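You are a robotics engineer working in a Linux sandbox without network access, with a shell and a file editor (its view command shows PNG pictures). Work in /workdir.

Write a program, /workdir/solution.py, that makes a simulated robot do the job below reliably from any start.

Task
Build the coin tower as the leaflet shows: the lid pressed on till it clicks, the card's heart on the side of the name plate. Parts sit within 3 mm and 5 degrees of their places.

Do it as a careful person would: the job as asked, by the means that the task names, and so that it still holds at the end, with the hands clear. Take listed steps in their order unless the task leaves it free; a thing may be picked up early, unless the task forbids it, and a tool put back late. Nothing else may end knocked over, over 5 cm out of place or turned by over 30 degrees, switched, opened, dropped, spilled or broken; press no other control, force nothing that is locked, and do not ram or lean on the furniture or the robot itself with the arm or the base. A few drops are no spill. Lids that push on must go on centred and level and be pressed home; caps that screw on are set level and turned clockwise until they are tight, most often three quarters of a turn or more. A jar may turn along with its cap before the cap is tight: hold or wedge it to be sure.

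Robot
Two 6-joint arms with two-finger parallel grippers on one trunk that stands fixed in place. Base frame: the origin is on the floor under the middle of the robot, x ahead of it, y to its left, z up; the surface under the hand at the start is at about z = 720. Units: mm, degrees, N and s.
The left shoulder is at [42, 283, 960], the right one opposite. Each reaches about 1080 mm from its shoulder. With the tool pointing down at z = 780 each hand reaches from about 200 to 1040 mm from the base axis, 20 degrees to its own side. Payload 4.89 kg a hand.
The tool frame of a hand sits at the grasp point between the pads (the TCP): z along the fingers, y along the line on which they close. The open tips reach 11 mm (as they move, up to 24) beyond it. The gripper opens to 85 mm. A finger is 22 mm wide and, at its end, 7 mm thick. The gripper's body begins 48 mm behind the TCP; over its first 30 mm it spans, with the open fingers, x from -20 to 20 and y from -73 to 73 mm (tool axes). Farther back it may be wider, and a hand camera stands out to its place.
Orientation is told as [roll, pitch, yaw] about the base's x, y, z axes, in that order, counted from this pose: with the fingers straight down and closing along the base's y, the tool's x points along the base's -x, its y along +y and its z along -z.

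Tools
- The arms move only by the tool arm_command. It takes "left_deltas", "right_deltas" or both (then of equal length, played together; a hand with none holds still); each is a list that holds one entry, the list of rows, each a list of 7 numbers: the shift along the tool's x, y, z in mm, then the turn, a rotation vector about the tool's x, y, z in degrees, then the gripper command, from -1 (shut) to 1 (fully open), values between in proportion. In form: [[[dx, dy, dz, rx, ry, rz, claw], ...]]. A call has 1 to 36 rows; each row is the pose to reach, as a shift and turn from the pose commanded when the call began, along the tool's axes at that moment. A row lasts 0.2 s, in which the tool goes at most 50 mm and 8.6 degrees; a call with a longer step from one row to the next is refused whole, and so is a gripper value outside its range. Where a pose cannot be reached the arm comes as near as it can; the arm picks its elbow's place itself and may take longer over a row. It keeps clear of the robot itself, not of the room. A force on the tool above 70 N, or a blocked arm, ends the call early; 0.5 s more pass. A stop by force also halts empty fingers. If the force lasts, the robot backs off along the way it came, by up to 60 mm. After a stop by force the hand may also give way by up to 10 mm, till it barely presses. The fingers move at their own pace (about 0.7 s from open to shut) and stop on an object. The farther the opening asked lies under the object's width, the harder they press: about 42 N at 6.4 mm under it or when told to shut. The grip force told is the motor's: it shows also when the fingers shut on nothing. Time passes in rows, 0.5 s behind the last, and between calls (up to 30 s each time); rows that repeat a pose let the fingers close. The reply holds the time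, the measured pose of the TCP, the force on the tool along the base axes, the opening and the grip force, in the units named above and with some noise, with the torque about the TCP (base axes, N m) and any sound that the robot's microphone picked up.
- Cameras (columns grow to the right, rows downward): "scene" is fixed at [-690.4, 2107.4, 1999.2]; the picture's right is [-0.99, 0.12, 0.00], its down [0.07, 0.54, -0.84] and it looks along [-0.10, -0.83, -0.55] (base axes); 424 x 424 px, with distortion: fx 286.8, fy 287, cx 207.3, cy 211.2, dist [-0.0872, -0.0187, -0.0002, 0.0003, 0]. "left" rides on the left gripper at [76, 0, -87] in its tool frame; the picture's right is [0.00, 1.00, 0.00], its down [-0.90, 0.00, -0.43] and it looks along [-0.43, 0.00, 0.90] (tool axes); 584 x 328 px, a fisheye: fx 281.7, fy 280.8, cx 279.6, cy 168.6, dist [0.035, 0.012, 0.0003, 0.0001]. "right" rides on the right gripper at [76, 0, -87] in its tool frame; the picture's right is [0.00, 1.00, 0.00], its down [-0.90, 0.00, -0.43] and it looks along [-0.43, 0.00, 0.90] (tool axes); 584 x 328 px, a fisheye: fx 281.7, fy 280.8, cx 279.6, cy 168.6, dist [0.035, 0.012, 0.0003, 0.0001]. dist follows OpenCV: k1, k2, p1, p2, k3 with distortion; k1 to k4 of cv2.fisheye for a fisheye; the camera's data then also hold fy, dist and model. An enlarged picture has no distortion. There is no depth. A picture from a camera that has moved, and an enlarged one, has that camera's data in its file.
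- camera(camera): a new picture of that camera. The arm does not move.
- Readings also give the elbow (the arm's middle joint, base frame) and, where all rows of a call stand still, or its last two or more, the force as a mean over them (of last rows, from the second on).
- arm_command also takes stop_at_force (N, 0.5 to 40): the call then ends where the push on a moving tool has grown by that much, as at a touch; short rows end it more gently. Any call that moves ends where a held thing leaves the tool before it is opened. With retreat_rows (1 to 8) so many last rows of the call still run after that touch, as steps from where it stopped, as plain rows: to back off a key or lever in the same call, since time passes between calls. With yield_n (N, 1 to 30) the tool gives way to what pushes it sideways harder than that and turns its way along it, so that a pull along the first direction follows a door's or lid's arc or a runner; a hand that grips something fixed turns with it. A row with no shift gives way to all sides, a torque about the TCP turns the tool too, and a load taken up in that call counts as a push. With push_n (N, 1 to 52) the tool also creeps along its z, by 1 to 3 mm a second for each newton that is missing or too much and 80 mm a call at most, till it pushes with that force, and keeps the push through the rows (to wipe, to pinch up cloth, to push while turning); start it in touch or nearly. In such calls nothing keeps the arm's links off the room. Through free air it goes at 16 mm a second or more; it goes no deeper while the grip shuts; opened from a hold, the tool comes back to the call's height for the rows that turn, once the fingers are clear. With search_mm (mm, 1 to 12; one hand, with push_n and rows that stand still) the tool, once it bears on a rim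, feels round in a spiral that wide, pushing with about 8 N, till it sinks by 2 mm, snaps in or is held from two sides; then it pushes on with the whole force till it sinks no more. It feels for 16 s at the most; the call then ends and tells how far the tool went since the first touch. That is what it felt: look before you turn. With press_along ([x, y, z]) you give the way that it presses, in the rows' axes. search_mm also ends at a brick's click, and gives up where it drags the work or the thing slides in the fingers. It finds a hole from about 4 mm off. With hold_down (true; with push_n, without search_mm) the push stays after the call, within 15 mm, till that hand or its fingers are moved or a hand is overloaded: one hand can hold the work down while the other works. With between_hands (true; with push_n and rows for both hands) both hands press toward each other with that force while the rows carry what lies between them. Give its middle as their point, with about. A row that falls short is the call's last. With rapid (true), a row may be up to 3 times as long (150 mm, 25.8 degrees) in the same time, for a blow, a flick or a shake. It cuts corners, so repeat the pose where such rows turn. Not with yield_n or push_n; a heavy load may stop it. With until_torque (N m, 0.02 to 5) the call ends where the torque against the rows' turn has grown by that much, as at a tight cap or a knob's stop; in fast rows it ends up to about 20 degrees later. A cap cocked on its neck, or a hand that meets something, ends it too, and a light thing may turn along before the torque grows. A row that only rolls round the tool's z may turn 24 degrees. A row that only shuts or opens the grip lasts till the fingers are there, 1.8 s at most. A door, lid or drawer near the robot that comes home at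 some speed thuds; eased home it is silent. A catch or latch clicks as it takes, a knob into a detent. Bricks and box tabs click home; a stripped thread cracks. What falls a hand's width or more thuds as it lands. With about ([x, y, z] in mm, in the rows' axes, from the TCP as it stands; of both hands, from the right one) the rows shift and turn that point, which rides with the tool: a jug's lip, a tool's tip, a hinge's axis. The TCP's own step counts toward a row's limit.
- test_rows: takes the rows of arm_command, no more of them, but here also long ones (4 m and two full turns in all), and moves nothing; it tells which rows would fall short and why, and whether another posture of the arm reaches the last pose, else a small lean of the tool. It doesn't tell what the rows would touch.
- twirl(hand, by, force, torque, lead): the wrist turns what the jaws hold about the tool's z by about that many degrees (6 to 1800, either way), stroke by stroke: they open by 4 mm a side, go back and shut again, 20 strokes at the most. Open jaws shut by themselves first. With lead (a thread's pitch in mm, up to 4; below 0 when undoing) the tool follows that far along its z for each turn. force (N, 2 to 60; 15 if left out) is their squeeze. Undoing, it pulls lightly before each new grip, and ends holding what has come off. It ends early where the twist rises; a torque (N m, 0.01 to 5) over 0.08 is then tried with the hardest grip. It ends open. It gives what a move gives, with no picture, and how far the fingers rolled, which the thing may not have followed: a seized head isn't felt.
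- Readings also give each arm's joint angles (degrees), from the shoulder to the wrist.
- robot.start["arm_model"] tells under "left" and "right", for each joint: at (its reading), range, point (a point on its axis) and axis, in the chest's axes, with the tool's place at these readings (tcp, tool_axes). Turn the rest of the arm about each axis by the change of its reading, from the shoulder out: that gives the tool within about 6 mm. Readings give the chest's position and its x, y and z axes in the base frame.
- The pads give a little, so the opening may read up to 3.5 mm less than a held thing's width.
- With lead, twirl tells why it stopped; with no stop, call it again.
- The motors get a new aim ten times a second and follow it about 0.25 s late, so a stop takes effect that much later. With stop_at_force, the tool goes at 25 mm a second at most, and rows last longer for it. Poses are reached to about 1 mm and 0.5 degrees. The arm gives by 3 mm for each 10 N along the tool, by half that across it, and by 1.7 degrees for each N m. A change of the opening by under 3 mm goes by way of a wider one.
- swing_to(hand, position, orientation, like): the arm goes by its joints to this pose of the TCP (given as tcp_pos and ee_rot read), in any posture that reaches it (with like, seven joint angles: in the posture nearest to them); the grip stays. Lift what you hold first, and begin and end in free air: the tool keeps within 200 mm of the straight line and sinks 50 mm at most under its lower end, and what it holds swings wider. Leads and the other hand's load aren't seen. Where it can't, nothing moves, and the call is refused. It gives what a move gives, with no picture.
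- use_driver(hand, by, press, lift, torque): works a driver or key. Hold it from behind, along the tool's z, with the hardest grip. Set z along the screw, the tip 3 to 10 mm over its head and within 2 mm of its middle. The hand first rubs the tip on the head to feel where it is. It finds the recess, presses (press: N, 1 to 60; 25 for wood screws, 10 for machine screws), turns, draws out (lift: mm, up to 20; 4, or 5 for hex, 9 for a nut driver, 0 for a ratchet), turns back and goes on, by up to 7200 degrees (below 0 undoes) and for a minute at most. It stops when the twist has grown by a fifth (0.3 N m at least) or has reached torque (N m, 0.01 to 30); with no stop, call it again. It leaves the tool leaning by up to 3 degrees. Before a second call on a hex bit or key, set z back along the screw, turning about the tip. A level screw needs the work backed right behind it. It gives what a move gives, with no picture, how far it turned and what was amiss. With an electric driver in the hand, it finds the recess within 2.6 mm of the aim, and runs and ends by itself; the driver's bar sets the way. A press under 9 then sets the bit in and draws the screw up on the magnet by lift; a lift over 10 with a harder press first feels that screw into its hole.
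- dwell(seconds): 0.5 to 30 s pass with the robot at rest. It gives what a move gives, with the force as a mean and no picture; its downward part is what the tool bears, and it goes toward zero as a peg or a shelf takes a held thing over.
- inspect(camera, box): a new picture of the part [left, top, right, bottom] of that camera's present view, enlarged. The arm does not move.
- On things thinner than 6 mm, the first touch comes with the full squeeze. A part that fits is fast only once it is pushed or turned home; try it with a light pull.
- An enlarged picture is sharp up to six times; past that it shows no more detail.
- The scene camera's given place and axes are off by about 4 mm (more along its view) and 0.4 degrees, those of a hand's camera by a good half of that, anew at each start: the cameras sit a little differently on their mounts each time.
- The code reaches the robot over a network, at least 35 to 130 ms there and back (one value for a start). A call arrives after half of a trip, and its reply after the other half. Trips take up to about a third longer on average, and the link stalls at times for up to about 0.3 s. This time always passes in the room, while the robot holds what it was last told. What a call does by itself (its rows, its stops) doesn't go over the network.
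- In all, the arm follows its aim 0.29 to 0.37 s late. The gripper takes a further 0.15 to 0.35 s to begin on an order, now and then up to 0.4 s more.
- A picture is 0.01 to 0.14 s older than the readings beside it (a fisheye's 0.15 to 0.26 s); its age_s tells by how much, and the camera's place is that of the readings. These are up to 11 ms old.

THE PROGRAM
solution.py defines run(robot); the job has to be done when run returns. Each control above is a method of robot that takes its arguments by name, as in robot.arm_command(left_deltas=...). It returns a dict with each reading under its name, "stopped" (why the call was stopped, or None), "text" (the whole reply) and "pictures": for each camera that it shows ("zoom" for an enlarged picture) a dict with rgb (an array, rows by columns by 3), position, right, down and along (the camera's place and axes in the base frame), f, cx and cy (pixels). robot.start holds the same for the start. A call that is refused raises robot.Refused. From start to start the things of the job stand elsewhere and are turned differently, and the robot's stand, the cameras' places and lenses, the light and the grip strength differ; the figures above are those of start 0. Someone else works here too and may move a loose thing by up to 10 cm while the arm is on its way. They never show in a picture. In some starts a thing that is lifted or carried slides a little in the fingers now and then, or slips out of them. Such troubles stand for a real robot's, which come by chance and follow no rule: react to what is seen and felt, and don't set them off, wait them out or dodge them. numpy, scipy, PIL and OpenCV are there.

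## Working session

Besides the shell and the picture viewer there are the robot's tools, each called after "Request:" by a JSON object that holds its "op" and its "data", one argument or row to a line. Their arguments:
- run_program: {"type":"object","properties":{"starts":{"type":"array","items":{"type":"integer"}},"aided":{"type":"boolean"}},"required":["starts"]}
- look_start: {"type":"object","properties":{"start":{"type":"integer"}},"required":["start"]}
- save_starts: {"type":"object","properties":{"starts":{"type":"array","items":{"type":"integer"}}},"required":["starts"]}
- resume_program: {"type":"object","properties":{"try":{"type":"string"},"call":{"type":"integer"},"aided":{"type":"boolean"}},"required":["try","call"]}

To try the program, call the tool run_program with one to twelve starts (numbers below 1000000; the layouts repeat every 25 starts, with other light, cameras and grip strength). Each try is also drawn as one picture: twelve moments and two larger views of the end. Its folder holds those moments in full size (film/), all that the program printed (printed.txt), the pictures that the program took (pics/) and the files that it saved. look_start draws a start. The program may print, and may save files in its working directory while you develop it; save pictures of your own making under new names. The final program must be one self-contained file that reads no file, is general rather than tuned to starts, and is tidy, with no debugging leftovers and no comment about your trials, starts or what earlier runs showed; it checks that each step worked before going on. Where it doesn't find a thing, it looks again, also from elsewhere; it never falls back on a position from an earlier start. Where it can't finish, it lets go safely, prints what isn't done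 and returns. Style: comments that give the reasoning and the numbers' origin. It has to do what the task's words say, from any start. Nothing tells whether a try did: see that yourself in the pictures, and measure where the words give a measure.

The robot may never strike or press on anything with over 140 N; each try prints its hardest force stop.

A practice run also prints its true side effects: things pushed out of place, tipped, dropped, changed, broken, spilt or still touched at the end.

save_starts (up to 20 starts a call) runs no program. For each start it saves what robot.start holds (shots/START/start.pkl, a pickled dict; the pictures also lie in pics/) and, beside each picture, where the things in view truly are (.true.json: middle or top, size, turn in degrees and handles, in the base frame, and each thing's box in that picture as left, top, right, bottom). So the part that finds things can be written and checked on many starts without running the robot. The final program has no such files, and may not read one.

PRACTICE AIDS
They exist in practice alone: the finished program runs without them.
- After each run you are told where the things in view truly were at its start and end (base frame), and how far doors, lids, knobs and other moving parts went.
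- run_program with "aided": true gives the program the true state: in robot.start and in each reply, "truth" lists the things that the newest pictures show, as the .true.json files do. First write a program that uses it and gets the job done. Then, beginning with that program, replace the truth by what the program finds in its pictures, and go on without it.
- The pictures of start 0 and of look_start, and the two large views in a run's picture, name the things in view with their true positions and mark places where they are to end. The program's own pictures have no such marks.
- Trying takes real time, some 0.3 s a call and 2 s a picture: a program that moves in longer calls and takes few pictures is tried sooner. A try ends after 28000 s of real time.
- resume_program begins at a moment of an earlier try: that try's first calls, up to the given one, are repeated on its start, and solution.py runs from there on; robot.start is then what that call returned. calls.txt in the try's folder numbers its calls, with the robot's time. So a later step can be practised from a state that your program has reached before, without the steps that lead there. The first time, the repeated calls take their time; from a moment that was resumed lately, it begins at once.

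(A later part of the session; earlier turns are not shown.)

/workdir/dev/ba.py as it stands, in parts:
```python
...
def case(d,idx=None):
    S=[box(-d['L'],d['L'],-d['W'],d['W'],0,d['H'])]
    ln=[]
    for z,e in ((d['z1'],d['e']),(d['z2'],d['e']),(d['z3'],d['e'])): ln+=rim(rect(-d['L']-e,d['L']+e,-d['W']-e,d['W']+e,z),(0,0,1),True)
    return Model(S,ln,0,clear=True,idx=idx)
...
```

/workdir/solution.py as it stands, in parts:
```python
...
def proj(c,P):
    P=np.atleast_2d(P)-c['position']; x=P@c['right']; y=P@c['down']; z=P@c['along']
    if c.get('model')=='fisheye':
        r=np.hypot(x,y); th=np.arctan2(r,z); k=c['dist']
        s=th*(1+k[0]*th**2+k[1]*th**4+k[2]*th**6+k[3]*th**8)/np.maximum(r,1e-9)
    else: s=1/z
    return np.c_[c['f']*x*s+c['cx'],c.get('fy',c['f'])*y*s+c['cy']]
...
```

```bash
cd /workdir; grep ask runs/008_start5/printed.txt | head -22
```

```text
ask [0 0 0] [0. 0. 0.] err [-0.1  0.  -0.1] [-0.    0.08  0.04] 4.6 None {}
ask [0 0 0] [0. 0. 0.] err [0. 0. 0.] [0. 0. 0.] 6.0 None {}
ask [ 0.6 -1.2  1. ] [-0.2 -0.  -0.1] err [-0.8  0.  -0.1] [-0.3 -0.   0.1] 7.4 None {}
ask [0.8 0.  0.1] [ 0.3  0.  -0.1] err [ 0.5 -1.   1.1] [ 0.2 -0.  -0.4] 8.8 None {}
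ask [-0.5  1.  -1.1] [-0.2  0.   0.4] err [ 0.4 -0.2  0.3] [ 0.2 -0.   0.1] 10.2 None {}
ask [-0.4  0.2 -0.3] [-0.2 -0.  -0.1] err [ 0.5 -0.1  0.2] [-0.3 -0.   0.1] 11.6 None {}
ask [0.3 0.  0. ] [0. 0. 0.] err [-0.4  1.2  0. ] [0. 0. 0.] 13.1 None {}
ask [0.3 0.  0. ] [0. 0. 0.] err [-0.4 -0.9 -0.8] [0. 0. 0.] 14.5 None {}
ask [0.3 0.  0. ] [0. 0. 0.] err [0.8 0.  0.1] [0. 0. 0.] 15.9 None {}
ask [-0.3  0.   0. ] [0. 0. 0.] err [-0.5 -0.6  0.2] [0. 0. 0.] 17.3 None {}
ask [-0.3  0.   0. ] [0. 0. 0.] err [-0.1  0.3 -0.1] [0. 0. 0.] 18.7 None {}
ask [-0.3  0.   0. ] [0. 0. 0.] err [0.3 0.  0. ] [0. 0. 0.] 20.1 None {}
ask [0.  0.3 0. ] [0. 0. 0.] err [ 0.  -0.3  1. ] [0. 0. 0.] 21.5 None {}
ask [0.  0.3 0. ] [0. 0. 0.] err [0.2 0.3 0. ] [0. 0. 0.] 22.9 None {}
ask [0.  0.3 0. ] [0. 0. 0.] err [ 0.  -0.3  0. ] [0. 0. 0.] 24.3 None {}
ask [ 0.  -0.3  0. ] [0. 0. 0.] err [-0.2  0.2 -1.1] [0. 0. 0.] 25.7 None {}
ask [ 0.  -0.3  0. ] [0. 0. 0.] err [0.  0.3 0. ] [0. 0. 0.] 27.1 None {}
ask [ 0.  -0.3  0. ] [0. 0. 0.] err [0.  0.3 0. ] [0. 0. 0.] 28.6 None {}
ask [ 0  0 -4] [0. 0. 0.] err [1.  0.1 0.3] [0. 0. 0.] 30.2 None {}
ask [ 0  0 -4] [0. 0. 0.] err [-1.2 -0.1 -0.5] [0. 0. 0.] 31.8 None {}
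ask [ 0  0 -4] [0. 0. 0.] err [0.1 0.2 0.9] [0. 0. 0.] 33.4 None {}
ask [ 0  0 -4] [0. 0. 0.] err [ 0.6 -0.6 -0.2] [0. 0. 0.] 35.0 None {}
```

```bash
cd /workdir; mkdir -p dev/src; cat > dev/src/10_geometry.py <<'E'
import itertools

import cv2
import numpy as np
from scipy.spatial.transform import Rotation

HANDS = ("left", "right")
SIDE = {"left": 1, "right": -1}
OTHER = {"left": "right", "right": "left"}
UP = np.array([0.0, 0.0, 1.0])


class Setback(Exception):
    """A step did not work out; the caller looks again and retries."""


# --------------------------------------------------------------------------
# Geometry. A pose is a 4 x 4 matrix. A solid is an array of boxes, each five
# rows: its centre, its three axes and its half sizes.
# --------------------------------------------------------------------------

inv = np.linalg.inv
norm = np.linalg.norm
CORNERS = np.array(list(itertools.product((-1.0, 1.0), repeat=3)))


def unit(v):
    v = np.asarray(v, float)
    return v / np.maximum(norm(v, axis=-1, keepdims=True), 1e-12)


def dot(a, b):
    return np.sum(a * b, axis=-1)


def turn(x=0.0, y=0.0, z=0.0):
    """The matrix of a rotation vector in degrees."""
    return cv2.Rodrigues(np.radians([float(x), float(y), float(z)]))[0]


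def turn_vector(R):
    return Rotation.from_matrix(R[..., :3, :3]).as_rotvec(degrees=True)


def angle(a, b):
    return np.degrees(np.arccos(np.clip(dot(unit(a), unit(b)), -1, 1)))


def frame(p=(0, 0, 0), R=np.eye(3)):
    T = np.eye(4)
    T[:3, :3], T[:3, 3] = R, p
    return T


def raised(T, height):
    return frame(UP * height) @ T


def apply(T, points):
    return np.asarray(points, float) @ T[:3, :3].T + T[:3, 3]


def apart(A, B):
    """Distance and angle between two poses."""
    return norm(A[:3, 3] - B[:3, 3]), norm(turn_vector(A[:3, :3].T @ B[:3, :3]))


def box(x0, x1, y0, y1, z0, z1):
    lo, hi = np.array([x0, y0, z0], float), np.array([x1, y1, z1], float)
    return np.vstack([(lo + hi) / 2, np.eye(3), np.abs(hi - lo) / 2])[None]


def block(length, width, z0, z1, x=0.0, y=0.0):
    return box(x - length / 2, x + length / 2, y - width / 2, y + width / 2, z0, z1)


def rod(a, b, across, radius):
    """A square bar round the line from a to b that overhangs both ends by its radius."""
    length = norm(b - a)
    along = (b - a) / length
    return np.array([[(a + b) / 2, along, across, np.cross(along, across), [length / 2 + radius, radius, radius]]])


def join(*solids):
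    return np.concatenate([np.zeros((0, 5, 3)), *solids])


def moved(T, solid):
    out = solid.copy()
    out[:, :4] = solid[:, :4] @ T[:3, :3].T
    out[:, 0] += T[:3, 3]
    return out


def corners(solid):
    return (solid[:, :1] + (CORNERS * solid[:, 4:]) @ solid[:, 1:4]).reshape(-1, 3)


def clearance(A, B, enough=30.0):
    """The gap between two solids, at most `enough`, by separating axes; below 0 they overlap."""
    offset = B[None, :, 0] - A[:, None, 0]
    extent_a, extent_b = ((s[:, 4:] @ np.abs(s[:, 1:4]))[:, 0] for s in (A, B))
    i, j = np.nonzero((np.abs(offset) - extent_a[:, None] - extent_b < enough).all(-1))
    if not len(i):
        return enough
    a, b = A[i, 1:4], B[j, 1:4]
    axes = np.concatenate([a, b, unit(np.cross(a[:, :, None], b[:, None]).reshape(-1, 9, 3) + 1e-9)], 1)
    gaps = (np.abs(axes @ offset[i, j, :, None])
            - np.abs(axes @ a.transpose(0, 2, 1)) @ A[i, 4, :, None]
            - np.abs(axes @ b.transpose(0, 2, 1)) @ B[j, 4, :, None])
    return min(enough, gaps.max(1).min())


def in_boxes(solid, points):
    """The points in the axes of each box: boxes x points x 3."""
    return (np.atleast_2d(points)[None] - solid[:, :1]) @ solid[:, 1:4].transpose(0, 2, 1)


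def hidden(solid, points, eye):
    """Which points the solid hides from the eye. Points on its near surface count as seen."""
    start = in_boxes(solid, points)
    way = in_boxes(solid, eye) - start + 1e-9
    half = solid[:, 4:] - 0.05
    t0, t1 = (-half - start) / way, (half - start) / way
    return (np.minimum(t0, t1).max(-1).clip(0) < np.maximum(t0, t1).min(-1).clip(None, 1)).any(0)


E
cat > dev/src/20_shapes.py <<'E'
# --------------------------------------------------------------------------
# The things. Their sizes (mm) were measured by fitting these models to close
# pictures from many sides. Each has its origin under its middle (a ramp: under
# its bore), z up and x along its length.
# --------------------------------------------------------------------------

def box_edges(solid, bevel):
    """Edges as (end, end, normal of one face, normal of the other, radius of the rounding)."""
    edges = []
    for centre, *axes, half in solid:
        for i, s, t in itertools.product(range(3), (-1, 1), (-1, 1)):
            j, k = (i + 1) % 3, (i + 2) % 3
            mid = centre + s * half[j] * axes[j] + t * half[k] * axes[k]
            edges.append((mid - half[i] * axes[i], mid + half[i] * axes[i], s * axes[j], t * axes[k], bevel))
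    return edges


def rim(length, width, z, x=0.0, y=0.0, facing=1, bevel=None):
    """The edges of an opening in a level face or, without a bevel, of a plain outline."""
    ring = np.array([(x + a * length / 2, y + b * width / 2, z) for a, b in ((-1, -1), (1, -1), (1, 1), (-1, 1))])
    return [(a, b, facing * UP, unit(np.cross(UP, b - a)) if bevel else facing * UP, bevel or 0.0)
            for a, b in zip(ring, np.roll(ring, -1, 0))]


class Shape:
    """A thing's solid, and its edges cut into short pieces that can be looked for in pictures."""

    def __init__(self, solid, edges, piece, see_through=False):
        self.solid, self.see_through = solid, see_through
        self.corners = corners(solid)
        self.centre = (self.corners.min(0) + self.corners.max(0)) / 2
        self.radius = norm(self.corners - self.centre, axis=1).max()
        pieces = []
        for a, b, face1, face2, bevel in edges:
            length = norm(b - a) - 2          # corners are rounded: leave out 1 mm at each end
            count = max(1, round(length / piece))
            half = unit(b - a) * length / count / 2
            for k in range(count if length > 1.5 else 0):
                mid = a + unit(b - a) + (2 * k + 1) * half
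                touching = (np.abs(in_boxes(solid, mid)) < solid[:, 4:] + 0.05).all(-1).sum()
                if see_through or touching < 2:   # a seam between two boxes shows no edge
                    pieces.append((mid, half, face1, face2, [bevel]))
        self.mid, self.half, self.face1, self.face2, self.bevel = map(np.array, zip(*pieces))

    def seen_from(self, eye):
        """For each piece: where its rounded edge appears, whether it is seen, whether it is outline."""
        sight = unit(eye - self.mid)
        a, b = dot(self.face1, sight), dot(self.face2, sight)
        outline = a * b < 0
        outward = self.face1 + self.face2
        grazing = unit(np.cross(self.half, sight))
        grazing *= np.sign(dot(grazing, outward))[:, None]
        core = self.mid - self.bevel * outward / (1 + dot(self.face1, self.face2))[:, None]
        points = core + self.bevel * np.where(outline[:, None], grazing, unit(outward))
        seen = np.abs(dot(unit(self.half), sight)) < 0.97
        if not self.see_through:
            seen &= (np.maximum(a, b) > 0.08) & ~hidden(self.solid, self.mid, eye)
        return points, seen, outline


def ramp_shape(height):
    """A 16 x 30 sleeve with a square bore; from its top a railed chute falls 15 degrees along +x."""
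    sleeve = block(16, 30, 0, height)
    chute = moved(frame((8, 0, height - 3), turn(y=15.2)),
                  join(box(0, 46, -15, 15, -2.9, 0), box(0, 46, -15, -13, 0, 3), box(0, 46, 13, 15, 0, 3)))
    edges = (box_edges(sleeve, 0.7) + box_edges(chute, 0.3)
             + rim(8.6, 8.6, height, bevel=0.6) + rim(8.6, 8.6, 0, facing=-1, bevel=0.6))
    return Shape(join(sleeve, chute), edges, 4)


def case_shape():
    """An open tube with 3 mm walls, a white band at its foot and another 7 mm under its top."""
    walls = join(*[block(114, 3, 0, CASE_HEIGHT, y=s * 20.5) for s in (-1, 1)],
                 *[block(3, 38, 0, CASE_HEIGHT, x=s * 55.5) for s in (-1, 1)])
    bands = [edge for z in (4.5, 124, 128.3) for edge in rim(115, 45, z)]
    return Shape(walls, box_edges(block(114, 44, 0, CASE_HEIGHT), 0) + bands, 9, see_through=True)


def lid_shape():
    """A 12 mm plate with the coin slot, on a 7 mm plug that goes into the case."""
    solid = join(block(118, 48, LID_PLUG, 19), block(107, 37.6, 0, LID_PLUG))
    return Shape(solid, box_edges(solid, 1.9) + rim(32, 3.9, 19, bevel=1.9), 6)


def card_shape():
    solid = block(80, 4, 0, 100)
    return Shape(solid, box_edges(solid, 0.6), 7)


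def base_shape():
    """A slab on low feet with a plinth, two square posts and the card's slot; the name plate is at -y."""
    slab = block(240, 90, 2.5, SLAB_TOP)
    rest = join(block(107, 36.6, SLAB_TOP, PLINTH_TOP, x=TOWER_X),
                block(8, 8, PLINTH_TOP, TALL_TOP, x=TALL_X), block(8, 8, PLINTH_TOP, SHORT_TOP, x=SHORT_X),
                block(92, 18, SLAB_TOP, SLOT_TOP, x=SLOT_X))
    # The slab's lower edges drown in its shadow and are left out.
    edges = [e for e in box_edges(slab, 2) if e[0][2] + e[1][2] > 10]
    return Shape(join(slab, rest), edges + box_edges(rest, 0.9) + rim(81, 4.7, SLOT_TOP, x=SLOT_X, bevel=1.1), 6)


def board_shape():
    """The job board with its three pegs and the card's stand; its origin lies in its top face."""
    pegs = [block(8, 8, 0, 20, x, y) for x, y in ((-88, 66), (235, -95), (-231, -85))]
    solid = join(block(620, 280, -BOARD_THICKNESS, 0), moved(STAND_ON_BOARD, block(92, 18, 0, 15)), *pegs)
    return Shape(solid, [e for e in box_edges(solid[:2], 0.6) if e[0][2] + e[1][2] > -1], 15)


SLAB_TOP, PLINTH_TOP, SHORT_TOP, TALL_TOP, SLOT_TOP = 22, 30, 102, 132, 35.8
TALL_X, TOWER_X, SHORT_X, SLOT_X = -94, -50, -6, 66
CASE_HEIGHT, LID_PLUG, BOARD_THICKNESS = 135, 7, 12
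TABLE_GUESS = 720                                     # as the task gives it; measured at the start
BOARD_FROM_BASE = frame((0, 65, 0))
STAND_ON_BOARD = frame((235, 30, 0), turn(z=6))
BASE, BOARD = base_shape(), board_shape()
RAMP_HEIGHT = {"red": 45, "yellow": 75, "blue": 60}
SHAPES = {name: ramp_shape(height) for name, height in RAMP_HEIGHT.items()}
SHAPES.update(case=case_shape(), lid=lid_shape(), card=card_shape())


E
cat > dev/src/30_arm.py <<'E'
# --------------------------------------------------------------------------
# The robot's body, for telling what it reaches and what it would touch.
# --------------------------------------------------------------------------

DOWN = np.diag([-1.0, 1.0, -1.0])                     # the tool's axes at roll = pitch = yaw = 0
CAMERA_MOUNT = frame((76, 0, -87), turn(y=-25.5) @ turn(z=90))    # x right, y down, z along the view
FULL_OPENING = 85.0
# Link lengths as they follow from the joint points of robot.start["arm_model"].
UPPER_ARM, FOREARM, WRIST_LINK, WRIST_TO_TCP, WRIST_INSET = 425, 392, 100, 242, 134
# The hand behind the fingers, measured in a picture from the other hand:
# housing up to the wrist, connector, camera, camera bracket.
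HAND_BODY = join(box(-37, 37, -37, 37, -300, -98), box(-55, -30, -17, 17, -120, -80),
                 box(64, 101, -13, 13, -116, -80), box(37, 70, -6, 6, -126, -102))


def fingertip(opening):
    """How far the tips reach beyond the TCP: they swing on 57 mm links, from 11 (open) to 24."""
    return np.sqrt(57.0 ** 2 - (opening / 2 - 5) ** 2) - 32.4


def finger_solid(opening):
    tip, inner = fingertip(opening), opening / 2
    pads = [box(-11, 11, s * inner, s * (inner + 12), tip - 38, tip) for s in (-1, 1)]
    knuckles = [box(-16, 16, s * (inner + 1), s * (inner + 32), tip - 62, tip - 38) for s in (-1, 1)]
    return join(*pads, *knuckles)


def hand_solid(opening):
    span = max(66, opening / 2 + 32)
    return join(finger_solid(opening), box(-20, 20, -span, span, -98, -46), HAND_BODY)


class Arm:
    """Closed-form kinematics of one arm, elbow up and wrist ahead as at the start."""

    def __init__(self, hand, start):
        model = start["arm_model"][hand]
        self.side = SIDE[hand]
        self.root = np.array(start["chest position"]) + model["point"][0]
        self.roll_limit = model["range"][6][1] - 8

    def wrist(self, tcp, z):
        """The wrist's centre, the arm plane's forward and sideways axes and the wrist link's axis."""
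        centre = tcp - WRIST_TO_TCP * z
        dx, dy, _ = centre - self.root
        heading = np.arctan2(dy, dx) + self.side * np.arcsin(WRIST_INSET / max(np.hypot(dx, dy), WRIST_INSET))
        ahead = np.array([np.cos(heading), np.sin(heading), 0])
        sideways = np.array([-ahead[1], ahead[0], 0])
        return centre, ahead, sideways, unit(np.cross(z, sideways))

    def roll(self, T):
        """The last joint's angle, counted anticlockwise from above for both arms."""
        link = self.wrist(T[:3, 3], T[:3, 2])[3]
        return np.degrees(np.arctan2(-link @ T[:3, 1], -link @ T[:3, 0]))

    def pose(self, tcp, z, roll):
        link = self.wrist(tcp, z)[3]
        return frame(tcp, np.column_stack([-link, np.cross(link, z), z]) @ turn(z=-roll))

    def links(self, T):
        """The arm's solid with the tool at T, or None where T is out of comfortable reach."""
        centre, ahead, sideways, link = self.wrist(T[:3, 3], T[:3, 2])
        knuckle = centre - WRIST_LINK * link
        out, up = (knuckle - self.root) @ ahead, knuckle[2] - self.root[2]
        reach = np.hypot(out, up)
        # Keep away from the stretched or folded elbow, the straight wrist and the last joint's ends.
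        if (not 230 < reach < UPPER_ARM + FOREARM - 10 or out < 110
                or abs(T[:3, 2] @ sideways) > 0.93 or abs(self.roll(T)) > self.roll_limit):
            return None
        lean = np.arctan2(out, up) - np.arccos((reach ** 2 + UPPER_ARM ** 2 - FOREARM ** 2) / (2 * reach * UPPER_ARM))
        elbow = self.root + UPPER_ARM * (np.sin(lean) * ahead + np.cos(lean) * UP)
        inset = -self.side * WRIST_INSET * sideways
        return join(rod(self.root + inset, elbow + inset, sideways, 58), rod(elbow, knuckle - inset, sideways, 44),
                    rod(knuckle - 1.1 * inset, knuckle, link, 40), rod(knuckle - 18 * link, centre, sideways, 39))


E
cat > dev/src/40_vision.py <<'E'
# --------------------------------------------------------------------------
# Measuring poses: the edges of a model are drawn to the edges in pictures.
# --------------------------------------------------------------------------

class View:
    """An enlarged (pinhole) picture, with the robot's solid at that moment as it may hide things."""

    def __init__(self, picture, hand, mount_error, robot_solid):
        self.rgb, self.hand, self.robot_solid = picture["rgb"], hand, robot_solid
        self.f, self.middle = picture["f"], np.array([picture["cx"], picture["cy"]])
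        self.size = np.array(self.rgb.shape[1::-1])
        axes = Rotation.from_matrix(np.column_stack([picture[k] for k in ("right", "down", "along")]))
        self.told = frame(picture["position"], axes.as_matrix())
        self.pose = self.told @ mount_error
        self.smooth = cv2.GaussianBlur(self.rgb.astype(np.float32), (0, 0), 0.7)

    @property
    def eye(self):
        return self.pose[:3, 3]

    def project(self, points):
        local = (points - self.eye) @ self.pose[:3, :3]
        return self.f * local[..., :2] / np.maximum(local[..., 2:], 1) + self.middle

    def rays(self, pixels):
        flat = (np.atleast_2d(pixels) - self.middle) / self.f
        return unit(np.column_stack([flat, np.ones(len(flat))]) @ self.pose[:3, :3].T)

    def shows(self, points, margin=4):
        pixels = self.project(points)
        return ((pixels > margin) & (pixels < self.size - 1 - margin)).all(-1)

    def sample(self, image, points):
        """The image's values where the points appear."""
        column, row = np.clip(np.round(self.project(points)), 0, self.size - 1).astype(int).T
        return image[row.T, column.T]


def edge_marks(view, shape, T, reach, blockers):
    """Search `reach` mm to both sides of each visible edge piece for steps in colour.

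    Returns the pieces' places, the directions in which the picture measures them, the
    offsets (mm) and strengths of the four strongest steps, and whether they are outline.
    """
    points, seen, outline = shape.seen_from(apply(inv(T), view.eye))
    points = apply(T, points)
    seen &= view.shows(points)
    seen[seen] = ~hidden(join(blockers, view.robot_solid), points[seen], view.eye)
    if not seen.any():
        return np.zeros((0, 3)), np.zeros((0, 3)), np.zeros((0, 4)), np.zeros((0, 4)), np.zeros(0, bool)
    points = points[seen]
    pixel = view.project(points)
    half = view.project(points + shape.half[seen] @ T[:3, :3].T) - pixel
    normal = unit(half[:, ::-1] * [-1, 1])
    depth = (points - view.eye) @ view.pose[:3, 2]
    direction = np.column_stack([normal * view.f, -dot(normal, pixel - view.middle)]) @ view.pose[:3, :3].T
    scale = norm(direction, axis=1) / depth           # pixels per mm
    width = np.ceil(reach * np.median(scale)) + 3
    across, along = np.arange(-width, width + 1), np.linspace(-0.85, 0.85, 7)
    grid = pixel[:, None, None] + half[:, None, None] * along[:, None, None] + normal[:, None, None] * across[:, None]
    profile = cv2.remap(view.smooth, grid.reshape(-1, len(across), 2).astype(np.float32), None, cv2.INTER_LINEAR,
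                        borderMode=cv2.BORDER_REPLICATE).reshape(len(points), len(along), -1, 3).mean(1)
    slope = norm(profile[:, 2:] - profile[:, :-2], axis=2) / 2
    before, here, after = slope[:, :-2], slope[:, 1:-1], slope[:, 2:]
    peaks = np.where((here > before) & (here >= after), here, 0)
    place = across[2:-2] + np.clip(0.5 * (before - after) / np.minimum(before - 2 * here + after, -1e-6), -1, 1)
    best = np.argsort(-peaks, 1)[:, :4]
    offsets = np.take_along_axis(place, best, 1) / scale[:, None]
    return points, unit(direction), offsets, np.take_along_axis(peaks, best, 1), outline[seen]


def solve_marks(slopes, marks, tolerance, stiffness, pull=0.0):
    """The parameter step that best brings the pieces onto nearby steps, and each piece's match (0 to 1)."""
    _, _, offsets, strength, outline = marks
    clear = strength ** 2 / (strength ** 2 + 3.0 ** 2)    # grain alone makes steps of up to 2 levels a pixel
    step = np.zeros(slopes.shape[1])
    for _ in range(6):
        match = clear * np.exp(-0.5 * ((offsets - (slopes @ step)[:, None]) / tolerance) ** 2)
        votes = match * np.sqrt(strength)
        target = dot(votes, offsets) / np.maximum(votes.sum(1), 1e-12)
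        weight = match.max(1) * np.where(outline, 1, 0.4)  # highlights blur edges between two lit faces
        step = np.linalg.solve(slopes.T @ (slopes * weight[:, None]) + np.diag(stiffness),
                               slopes.T @ (weight * target) + stiffness * pull)
    return step, match.max(1)


def rigid_slopes(marks, pivot):
    """How far each piece moves across itself with a shift and a turn (radians) about the pivot."""
    points, direction = marks[:2]
    return np.hstack([direction, np.cross(points - pivot, direction)])


def nudge(step, pivot):
    R = turn(*np.degrees(step[3:]))
    return frame(pivot + step[:3] - R @ pivot, R)


def stack(marks):
    return [np.concatenate(column) for column in zip(*marks)]


COARSE, FINE = (3, 2, 1.2, 0.8), (1.2, 0.7, 0.5, 0.4)     # shrinking tolerances of a fit, mm
LOOSE = np.array([0.02] * 3 + [20.0] * 3)                 # damping of a fit's shift and turn
LEVEL = np.array([0.02] * 3 + [1e9, 1e9, 20.0])           # the same for a thing that cannot tilt
RESTING = np.array([0.02, 0.02, 1e6, 1e9, 1e9, 20.0])     # ... and one that cannot rise either
NOTHING = join()


def fit(views, shape, T, tolerances, blockers=NOTHING, stiffness=LOOSE):
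    """Refine a pose. Returns it with the share (0 to 1) of the visible edges that the pictures confirm."""
    for tolerance in tolerances:
        marks = stack([edge_marks(view, shape, T, 2.5 * tolerance, blockers) for view in views])
        if len(marks[0]) < 12:
            return T, 0.0
        pivot = marks[0].mean(0)
        step, match = solve_marks(rigid_slopes(marks, pivot), marks, tolerance, stiffness)
        T = nudge(step, pivot) @ T
    return T, match.mean()


def calibrate(views, base, blockers=NOTHING):
    """Fit the base's pose and each camera's true seat on its mount to pictures from several sides."""
    errors = np.zeros((2, 6))
    # A mount is off by some 2.5 mm and 0.25 degrees, an edge piece by some 0.5 mm.
    prior = 0.5 ** 2 / np.array([2.5] * 3 + [np.radians(0.25)] * 3) ** 2
    for tolerance in (5, 4, 3, 2, 1.3, 0.9, 0.6, 0.45, 0.4):
        marks, slopes = [], []
        for view in views:
            k = HANDS.index(view.hand)
            view.pose = view.told @ nudge(errors[k], np.zeros(3))
            marks.append(edge_marks(view, BASE, base, 2.5 * tolerance, blockers))
            rows = np.zeros((len(marks[-1][0]), 3, 6))
            rows[:, k] = -(rigid_slopes(marks[-1], view.eye).reshape(-1, 3) @ view.pose[:3, :3]).reshape(-1, 6)
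            rows[:, 2] = rigid_slopes(marks[-1], base[:3, 3])
            slopes.append(rows.reshape(-1, 18))
        step, match = solve_marks(np.concatenate(slopes), stack(marks), tolerance,
                                  np.concatenate([prior, prior, LEVEL]), np.append(-errors, np.zeros(6)))
        errors += step[:12].reshape(2, 6)
        base = nudge(step[12:], base[:3, 3]) @ base
    return base, {hand: nudge(error, np.zeros(3)) for hand, error in zip(HANDS, errors)}, match.mean()


E
cat > dev/src/60_robot.py <<'E'
# --------------------------------------------------------------------------
# Moving and looking.
# --------------------------------------------------------------------------

# The fingers fill the lower third of a hand's picture; this line of sight is in the middle of the rest.
SIGHT = turn(y=-12.5) @ UP
ROW_MM, ROW_DEGREES, MAX_ROWS = 42.0, 7.5, 36         # a little under what a row allows


class Body:
    """The robot: its readings, moves along checked paths, and pictures."""

    def __init__(self, robot):
        self.robot, self.reading = robot, robot.start
        self.arms = {hand: Arm(hand, robot.start) for hand in HANDS}
        self.lens = {hand: robot.start["pictures"][hand] for hand in HANDS}
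        self.mount_error = {hand: np.eye(4) for hand in HANDS}
        self.asked_opening = {hand: FULL_OPENING for hand in HANDS}

    def tool(self, hand):
        R = Rotation.from_euler("xyz", self.reading[hand + "_ee_rot"], degrees=True).as_matrix()
        return frame(self.reading[hand + "_tcp_pos"], R @ DOWN)

    def camera(self, hand):
        return self.tool(hand) @ CAMERA_MOUNT

    def opening(self, hand):
        return self.reading[hand + "_gripper_width"]

    def force(self, hand):
        return np.array(self.reading.get(hand + "_mean force", self.reading[hand + "_ft_force"]))

    def solid(self, hand):
        T = self.tool(hand)
        links = self.arms[hand].links(T)
        return join(moved(T, hand_solid(self.opening(hand))), NOTHING if links is None else links)

    def send(self, hand, steps, **options):
        """One call; the steps are poses relative to the tool's present aim."""
        claw = 2 * self.asked_opening[hand] / FULL_OPENING - 1
        rows = [[*map(float, step[:3, 3]), *map(float, turn_vector(step)), float(claw)] for step in steps]
        self.reading = self.robot.arm_command(**{hand + "_deltas": [rows]}, **options)
        return self.reading["stopped"]

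    def between(self, hand, A, B, mm, degrees, eased=False):
        """Poses on the straight way from A to B. The roll never passes the last joint's ends."""
        arm = self.arms[hand]
        roll_a, roll_b = arm.roll(A), arm.roll(B)
        count = int(max(norm(B[:3, 3] - A[:3, 3]) / mm, apart(A, B)[1] / degrees)) + 1
        while True:
            shares = np.arange(1, count + 1) / count
            if eased:
                shares = shares - 0.6 * np.sin(2 * np.pi * shares) / (2 * np.pi)
            mixes = [(A + t * (B - A), roll_a + t * (roll_b - roll_a)) for t in shares]
            poses = [arm.pose(mix[:3, 3], unit(mix[:3, 2]), roll) for mix, roll in mixes]
            excess = np.max([apart(P, Q) for P, Q in zip([A] + poses, poses)] / np.array([mm, degrees]))
            if excess <= 1 or count > 200:
                return poses
            count = int(count * excess) + 1

    def follow(self, hand, goals):
        """Go through the poses in straight lines."""
        here = self.tool(hand)
        poses = [P for A, B in zip([here] + goals, goals) for P in self.between(hand, A, B, ROW_MM, ROW_DEGREES, True)]
        poses += poses[-1:] * 2                       # the arm trails its aim by up to two rows
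        while poses:
            # A row's turn is told from the call's start, so a call must stay under half a turn.
            batch = list(itertools.takewhile(lambda P: apart(here, P)[1] < 170, poses[:MAX_ROWS]))
            stopped = self.send(hand, [inv(here) @ P for P in batch])
            if stopped:
                raise Setback(f"the {hand} hand was stopped: {stopped}")
            here, poses = batch[-1], poses[len(batch):]

    def aimed(self, hand, eye, target, roll=0.0):
        """The tool pose with the camera at `eye` and the target in clear sight; roll 0 has the camera below."""
        sight = unit(np.asarray(target, float) - eye)
        right = unit(np.cross(UP, sight))
        R = np.column_stack([np.cross(right, sight), right, sight]) @ turn(z=roll) @ turn(y=12.5)
        return frame(eye - R @ CAMERA_MOUNT[:3, 3], R)

    def picture(self, hand, points):
        """An enlarged picture that just holds the points."""
        local = apply(inv(self.camera(hand)), points)
        flat = local[:, :2] / np.maximum(local[:, 2:], 1)
        lens = self.lens[hand]
        centre = (flat.min(0) + flat.max(0)) / 2
        half = np.clip(np.ptp(flat, axis=0).max() / 2, 0.16, 0.6)    # 0.16 is the sharpest enlargement
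        ends = centre + half * np.array([[-1, 0], [0, -1], [1, 0], [0, 1]])
        matrix = np.array([[lens["f"], 0, lens["cx"]], [0, lens["fy"], lens["cy"]], [0, 0, 1]])
        pixels = cv2.fisheye.distortPoints(ends[None], matrix, np.asarray(lens["dist"], float))[0]
        size = np.array(lens["rgb"].shape[1::-1])
        low = np.clip([pixels[0, 0], pixels[1, 1]], 0, size - 60)
        high = np.clip([pixels[2, 0], pixels[3, 1]], low + 60, size)
        reply = self.robot.inspect(camera=hand, box=[int(v) for v in (*low, *high)])
        return View(reply["pictures"]["zoom"], hand, self.mount_error[hand],
                    join(moved(self.tool(hand), finger_solid(self.opening(hand))), self.solid(OTHER[hand])))


E
cat > dev/collect.py <<'E'
import pickle
def run(robot):
    b=Body(robot); log=[]
    truth={t['name']:t for t in robot.start['truth']}
    def snap(h,pts,tag):
        v=b.picture(h,np.array(pts,float)); d=dict(v.__dict__); del d['smooth']; log.append((tag,d))
    def around(n):
        t=truth[n]; return np.array(t['centre'])+CORNERS*(norm(t['size'])/2*.62+8)
    def window(h,x,y,half,tag):
        snap(h,apply(b.camera(h),[[(x-half)*500,(y-half)*500,500],[(x+half)*500,(y+half)*500,500]]),tag)
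    base=frame(np.array(truth['coin tower base']['centre'])-[0,0,66],turn(z=-90))
    names=['red coin ramp','yellow coin ramp','blue coin ramp','clear case','slotted lid','heart card']
    for st in (1,2,3):
        for h in HANDS:
            s=SIDE[h]
            if st==1: G=b.aimed(h,np.array([600,s*520,1200.]),[640,s*130,720])
            if st==2: G=b.aimed(h,np.array([300,s*190,1300.]),[550,s*150,720])
            if st==3: G=b.aimed(h,base[:3,3]+[-130,s*170,380],base[:3,3]+[0,0,40],roll=-s*140)
            b.follow(h,[raised(b.tool(h),60),G] if st==1 else [G])
            if norm(apart(G,b.tool(h)))>6 or b.arms[h].links(G) is None: print(st,h,apart(G,b.tool(h)),b.arms[h].links(G) is not None,b.arms[h].roll(G),b.reading[h+'_joint angles'])
        for t in b.reading['truth']: truth[t['name']]=t
        for h in HANDS:
            if st==1: window(h,0,-.26,.55,'survey')
            if st==2: window(h,-.47,-.26,.5,'survey'); window(h,.47,-.26,.5,'survey')
            snap(h,apply(base,BASE.corners*1.1),'base')
            for n in names:
                near=(truth[n]['centre'][1]>0)==(h=='left')
                if (st==2 and near) or (st==1 and not near): snap(h,around(n),n)
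    r=robot.dwell(seconds=.5)
    pickle.dump(dict(log=log,truth0=robot.start['truth'],truth=truth,end=r['truth'],start={k:v for k,v in robot.start.items()}),open('data.pkl','wb'))
E
cat dev/src/{10,20,30,40,60}*.py dev/collect.py > solution.py; python3 - <<'E'
import pickle,numpy as np
from solution import *
d=pickle.load(open('shots/5/start.pkl','rb'))
L=pickle.load(open('runs/007_start5/log.pkl','rb'))
class R: start=d
b=Body(R)
print(CAMERA_MOUNT.round(2))
for t,r in L:
    if t=='dw':
        b.reading=r
        for h in HANDS:
            T=b.tool(h); a=b.arms[h]; l=a.links(T); print(h,round(a.roll(T),1),r[h+'_joint angles'][6],np.round(apart(a.pose(T[:3,3],T[:3,2],a.roll(T)),T),3),None if l is None else (l[1,0]-l[1,1]*196).round(),r[h+'_elbow'])
E
```

```text
[[  0.    -0.9   -0.43  76.  ]
 [  1.     0.     0.     0.  ]
 [  0.    -0.43   0.9  -87.  ]
 [  0.     0.     0.     1.  ]]
left -4.7 -4.7 [0. 0.] [ 178.  430. 1368.] [179.4, 422.5, 1368.9]
right -10.8 10.8 [0. 0.] [ 120. -409. 1381.] [119.4, -401.3, 1382.5]
left -91.7 -91.7 [0. 0.] [  15.  419. 1383.] [13.2, 415.9, 1385.1]
right -10.8 10.8 [0. 0.] [ 120. -409. 1381.] [119.4, -401.3, 1382.5]
left -127.4 -127.4 [0. 0.] [  38.  414. 1385.] [39.0, 408.0, 1381.8]
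right -10.8 10.8 [0. 0.] [ 120. -409. 1381.] [119.4, -401.3, 1382.5]
left -127.4 -127.4 [0. 0.] [  38.  414. 1385.] [39.0, 408.0, 1381.8]
right -100.4 100.4 [0. 0.] [ 123. -408. 1380.] [123.3, -402.7, 1380.5]
left -127.4 -127.4 [0. 0.] [  38.  414. 1385.] [39.0, 408.0, 1381.8]
right 79.3 -79.2 [0. 0.] [ 121. -409. 1380.] [120.0, -401.0, 1381.2]
left -127.4 -127.4 [0. 0.] [  38.  414. 1385.] [39.0, 408.0, 1381.8]
right 79.2 -79.1 [0. 0.] [ 121. -408. 1381.] [119.8, -401.2, 1381.1]
```

Request:
{"op": "run_program", "data": {
  "starts": [30],
  "aided": true
}}

```text
start 30: the program ran to its end; ended at 34 s after 31 calls; force stops 0; side effects: none; picture: runs/009_start30/film.png
truly, at the start (base frame, mm): red coin ramp middle [878.0, 269.0, 754.0], turned 98.0 degrees; yellow coin ramp middle [665.0, -164.0, 769.0], turned -108.0 degrees; blue coin ramp middle [650.0, 355.0, 762.0], turned 65.0 degrees; clear case middle [772.0, 246.0, 799.0], turned -5.0 degrees; heart card middle [800.0, -195.0, 782.0], turned -84.0 degrees; slotted lid middle [840.0, -40.0, 741.0], turned -97.0 degrees; coin tower base middle [705.0, 40.0, 798.0], turned -90.0 degrees; grey job board middle [770.0, 40.0, 736.0], turned -90.0 degrees
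truly, at the end (base frame, mm): red coin ramp middle [878.0, 269.0, 754.0], turned 98.0 degrees; yellow coin ramp middle [665.0, -164.0, 769.0], turned -108.0 degrees; blue coin ramp middle [650.0, 355.0, 762.0], turned 65.0 degrees; clear case middle [772.0, 246.0, 799.0], turned -5.0 degrees; heart card middle [800.0, -195.0, 782.0], turned -84.0 degrees; slotted lid middle [840.0, -40.0, 741.0], turned -97.0 degrees; coin tower base middle [705.0, 40.0, 798.0], turned -90.0 degrees; grey job board middle [770.0, 40.0, 736.0], turned -90.0 degrees
```

```bash
cd /workdir; cat > dev/dbg.py <<'E'
import pickle,glob,os,time,sys
for _f in sorted(glob.glob('/workdir/dev/src/*.py')): exec(compile(open(_f).read(),_f,'exec'))
np.set_printoptions(precision=2,suppress=True,linewidth=170)
def mkview(d):
    v=View.__new__(View); v.__dict__.update(d); v.smooth=cv2.GaussianBlur(v.rgb.astype(np.float32),(0,0),.7); return v
def load(path):
    d=pickle.load(open(path,'rb')); d['log']=[(t,mkview(v)) for t,v in d['log']]; return d
def draw(view,items=(),scale=1):
    im=cv2.resize(view.rgb,None,fx=scale,fy=scale,interpolation=cv2.INTER_CUBIC)[...,::-1].copy()
    for model,T in items:
        P,seen,sil=model.seen_from(apply(inv(T),view.eye))
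        a=view.project(apply(T,P-model.half*.5)); b=view.project(apply(T,P+model.half*.5))
        for k in np.flatnonzero(seen):
            f=lambda p:tuple(int(x) for x in np.clip(((p+.5)*scale-.5)*16,-1e6,1e6))
            cv2.line(im,f(a[k]),f(b[k]),(255,255,0) if sil[k] else (255,0,255),1,cv2.LINE_AA,4)
    return im
def sheet(name,ims,cols,scale=1,labels=None):
    ims=[cv2.resize(i,None,fx=scale,fy=scale,interpolation=cv2.INTER_AREA)[::-1,::-1].copy() for i in ims]
    for i,l in zip(ims,labels or []): cv2.putText(i,str(l),(3,14),0,.5,(0,255,255),1,cv2.LINE_AA)
    while len(ims)%cols: ims.append(ims[0]*0)
    cv2.imwrite(name,np.vstack([np.hstack(ims[i:i+cols]) for i in range(0,len(ims),cols)]))
def show(T): return f"{T[:3,3].round(1)} {Rotation.from_matrix(T[:3,:3]).as_euler('xyz',degrees=True).round(1)}"
import warnings; warnings.filterwarnings('ignore',message='Gimbal')
E
cat > dev/t.py <<'E'
from dbg import *
d=load('runs/009_start30/data.pkl')
base=frame(np.array(d['truth']['coin tower base']['centre'])-[0,0,66],turn(z=-90))
V=[v for t,v in d['log'] if t=='base']
t=time.time()
B,M,s=calibrate(V,frame((2,-2,1))@base); print(show(B),[show(m) for m in M.values()],s,time.time()-t)
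B,M,s=calibrate(V[:4],frame((2,-2,1))@base); print(show(B),[show(m) for m in M.values()],s,time.time()-t)
B,M,s=calibrate(V[2:],frame((2,-2,1))@base); print(show(B),[show(m) for m in M.values()],s,time.time()-t)
print([(t,round(v.f)) for t,v in d['log']])
sheet('pics/a.png',[draw(v) for t,v in d['log'] if t=='survey'],3,.9)
sheet('pics/b.png',[draw(v) for t,v in d['log'] if t!='survey'],6,.45)
E
python3 dev/t.py
```

```text
[704.4  38.5 731.8] [  0.    0.  -90.1] ['[-1.1 -0.6  1.1] [ 0.1 -0.1 -0.1]', '[-0.1  1.6 -6.4] [ 0.2  0.1 -0.1]'] 0.6413567592333185 0.20388269424438477
[704.8  39.  732.3] [ -0.   0. -90.] ['[-0.7 -2.1  0.6] [-0.  -0.1 -0.2]', '[-2.2  1.6 -7.4] [ 0.2  0.2 -0.1]'] 0.6378991842758018 0.34301161766052246
[703.5  38.7 733.5] [  0.    0.  -90.2] ['[-0.6 -1.2 -1. ] [ 0.  -0.1 -0.1]', '[-0.9  1.  -9.1] [0.2 0.2 0. ]'] 0.6788599442997798 0.482529878616333
[('survey', 477), ('base', 1796), ('yellow coin ramp', 1798), ('slotted lid', 1764), ('heart card', 1788), ('survey', 477), ('base', 1497), ('red coin ramp', 1764), ('blue coin ramp', 1791), ('clear case', 1774), ('survey', 515), ('survey', 517), ('base', 1400), ('red coin ramp', 1764), ('blue coin ramp', 1748), ('clear case', 1771), ('survey', 515), ('survey', 517), ('base', 1379), ('yellow coin ramp', 1803), ('slotted lid', 1798), ('heart card', 1771), ('base', 857), ('base', 656)]
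```

View /workdir/pics/a.png

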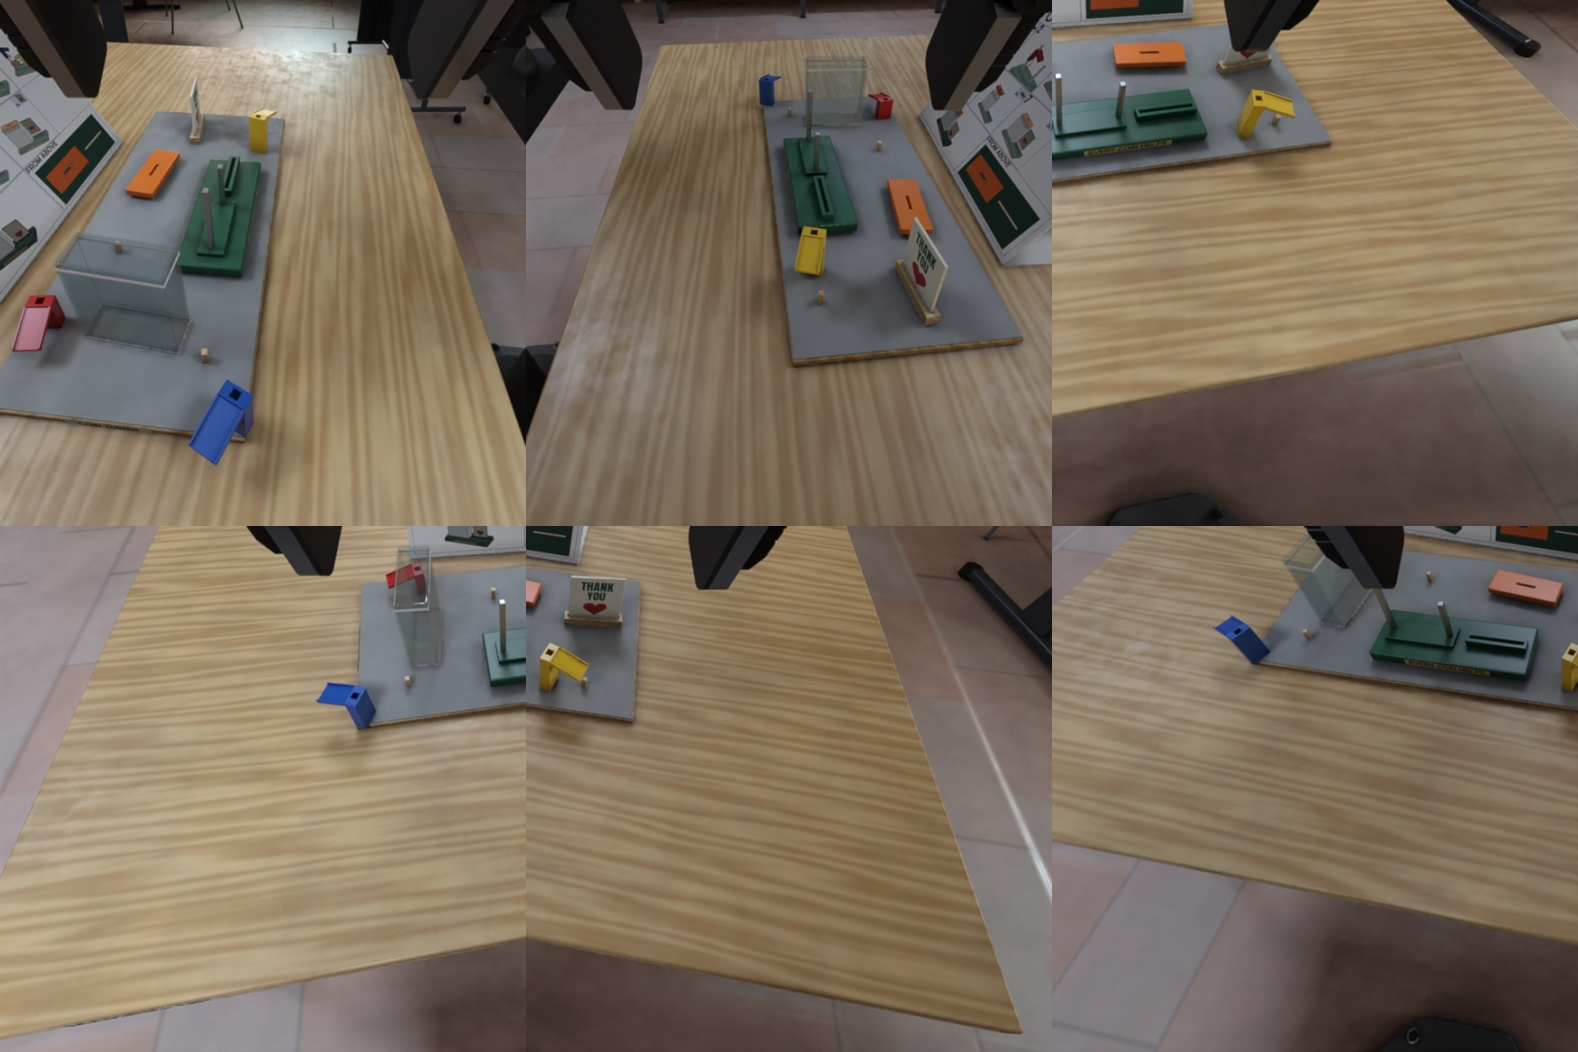

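View /workdir/pics/b.png

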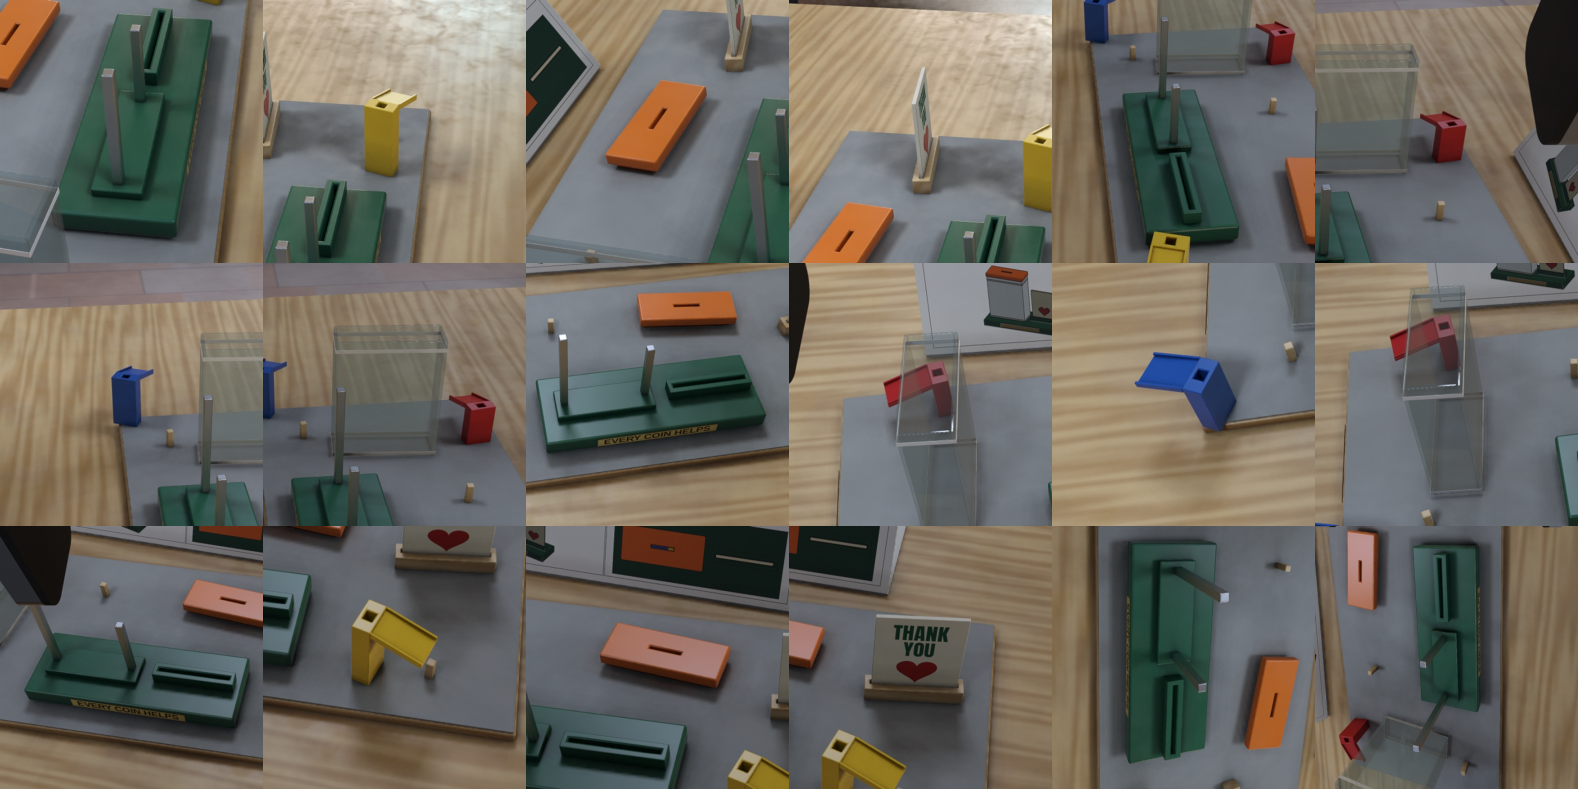

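```bash
cd /workdir; cat > dev/collect2.py <<'E'
import pickle
def run(robot):
    b=Body(robot); log=[]
    truth={t['name']:t for t in robot.start['truth']}
    def snap(h,pts,tag):
        v=b.picture(h,np.array(pts,float)); d=dict(v.__dict__); del d['smooth']; d['tool']=b.tool(h); log.append((tag,d))
    base=frame(np.array(truth['coin tower base']['centre'])-[0,0,66],turn(z=-90))
    home={h:frame((420,SIDE[h]*450,1150),DOWN) for h in HANDS}
    for h in HANDS: b.follow(h,[home[h]])
    c=base[:3,3]+[0,0,45]
    for h in HANDS:
        s=SIDE[h]
        for az,el,dist,roll in [(90,45,600,0),(80,40,330,0),(0,45,330,0),(0,60,600,0),(0,80,330,-90),(0,80,330,-160),(60,65,330,-90),(0,80,330,90),(0,80,330,150),(-50,55,330,0),(-50,55,330,0)]:
            eye=c+dist*np.array([-np.cos(np.radians(el))*np.cos(np.radians(az)),s*np.cos(np.radians(el))*np.sin(np.radians(az)),np.sin(np.radians(el))])
            G=b.aimed(h,eye,c,roll*s)
            if b.arms[h].links(G) is None: print('skip',h,az,el,roll); continue
            b.follow(h,[G]); snap(h,apply(base,BASE.corners*1.05),'base')
        b.follow(h,[raised(b.tool(h),100),home[h]])
    pickle.dump(dict(log=log,truth=truth),open('data.pkl','wb'))
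E
cat dev/src/{10,20,30,40,60}*.py dev/collect2.py > solution.py
```

```text
(no output)
```

Request:
{"op": "run_program", "data": {
  "starts": [30,36],
  "aided": true
}}

```text
start 30: the program ran to its end; ended at 116 s after 46 calls; force stops 0; side effects: none; picture: runs/010_start30/film.png
truly, at the start (base frame, mm): red coin ramp middle [878.0, 269.0, 754.0], turned 98.0 degrees; yellow coin ramp middle [665.0, -164.0, 769.0], turned -108.0 degrees; blue coin ramp middle [650.0, 355.0, 762.0], turned 65.0 degrees; clear case middle [772.0, 246.0, 799.0], turned -5.0 degrees; heart card middle [800.0, -195.0, 782.0], turned -84.0 degrees; slotted lid middle [840.0, -40.0, 741.0], turned -97.0 degrees; coin tower base middle [705.0, 40.0, 798.0], turned -90.0 degrees; grey job board middle [770.0, 40.0, 736.0], turned -90.0 degrees
truly, at the end (base frame, mm): red coin ramp middle [878.0, 269.0, 754.0], turned 98.0 degrees; yellow coin ramp middle [665.0, -164.0, 769.0], turned -108.0 degrees; blue coin ramp middle [650.0, 355.0, 762.0], turned 65.0 degrees; clear case middle [772.0, 246.0, 799.0], turned -5.0 degrees; heart card middle [800.0, -195.0, 782.0], turned -84.0 degrees; slotted lid middle [840.0, -40.0, 741.0], turned -97.0 degrees
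skip left 0 80 -160
skip right 0 80 -160

start 36: the program ran to its end; ended at 140 s after 50 calls; force stops 0; side effects: none; picture: runs/010_start36/film.png
truly, at the start (base frame, mm): red coin ramp middle [485.0, 251.0, 754.0], turned 78.0 degrees; yellow coin ramp middle [567.0, -320.0, 757.0], turned 114.0 degrees; blue coin ramp middle [703.0, 25.0, 762.0], turned 4.0 degrees; clear case middle [639.0, 194.0, 799.0], turned 147.0 degrees; heart card middle [650.0, -245.0, 782.0], turned -84.0 degrees; slotted lid middle [425.0, -59.0, 732.0], turned 50.0 degrees; coin tower base middle [555.0, -10.0, 798.0], turned -90.0 degrees; grey job board middle [620.0, -10.0, 736.0], turned -90.0 degrees; coin tower leaflet middle [907.0, 50.0, 853.0], turned -93.0 degrees
truly, at the end (base frame, mm): red coin ramp middle [485.0, 251.0, 754.0], turned 78.0 degrees; yellow coin ramp middle [567.0, -320.0, 757.0], turned 114.0 degrees; blue coin ramp middle [703.0, 25.0, 762.0], turned 4.0 degrees; clear case middle [639.0, 194.0, 799.0], turned 147.0 degrees; heart card middle [650.0, -245.0, 782.0], turned -84.0 degrees; slotted lid middle [425.0, -59.0, 732.0], turned 50.0 degrees
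skip right 0 80 -160
```

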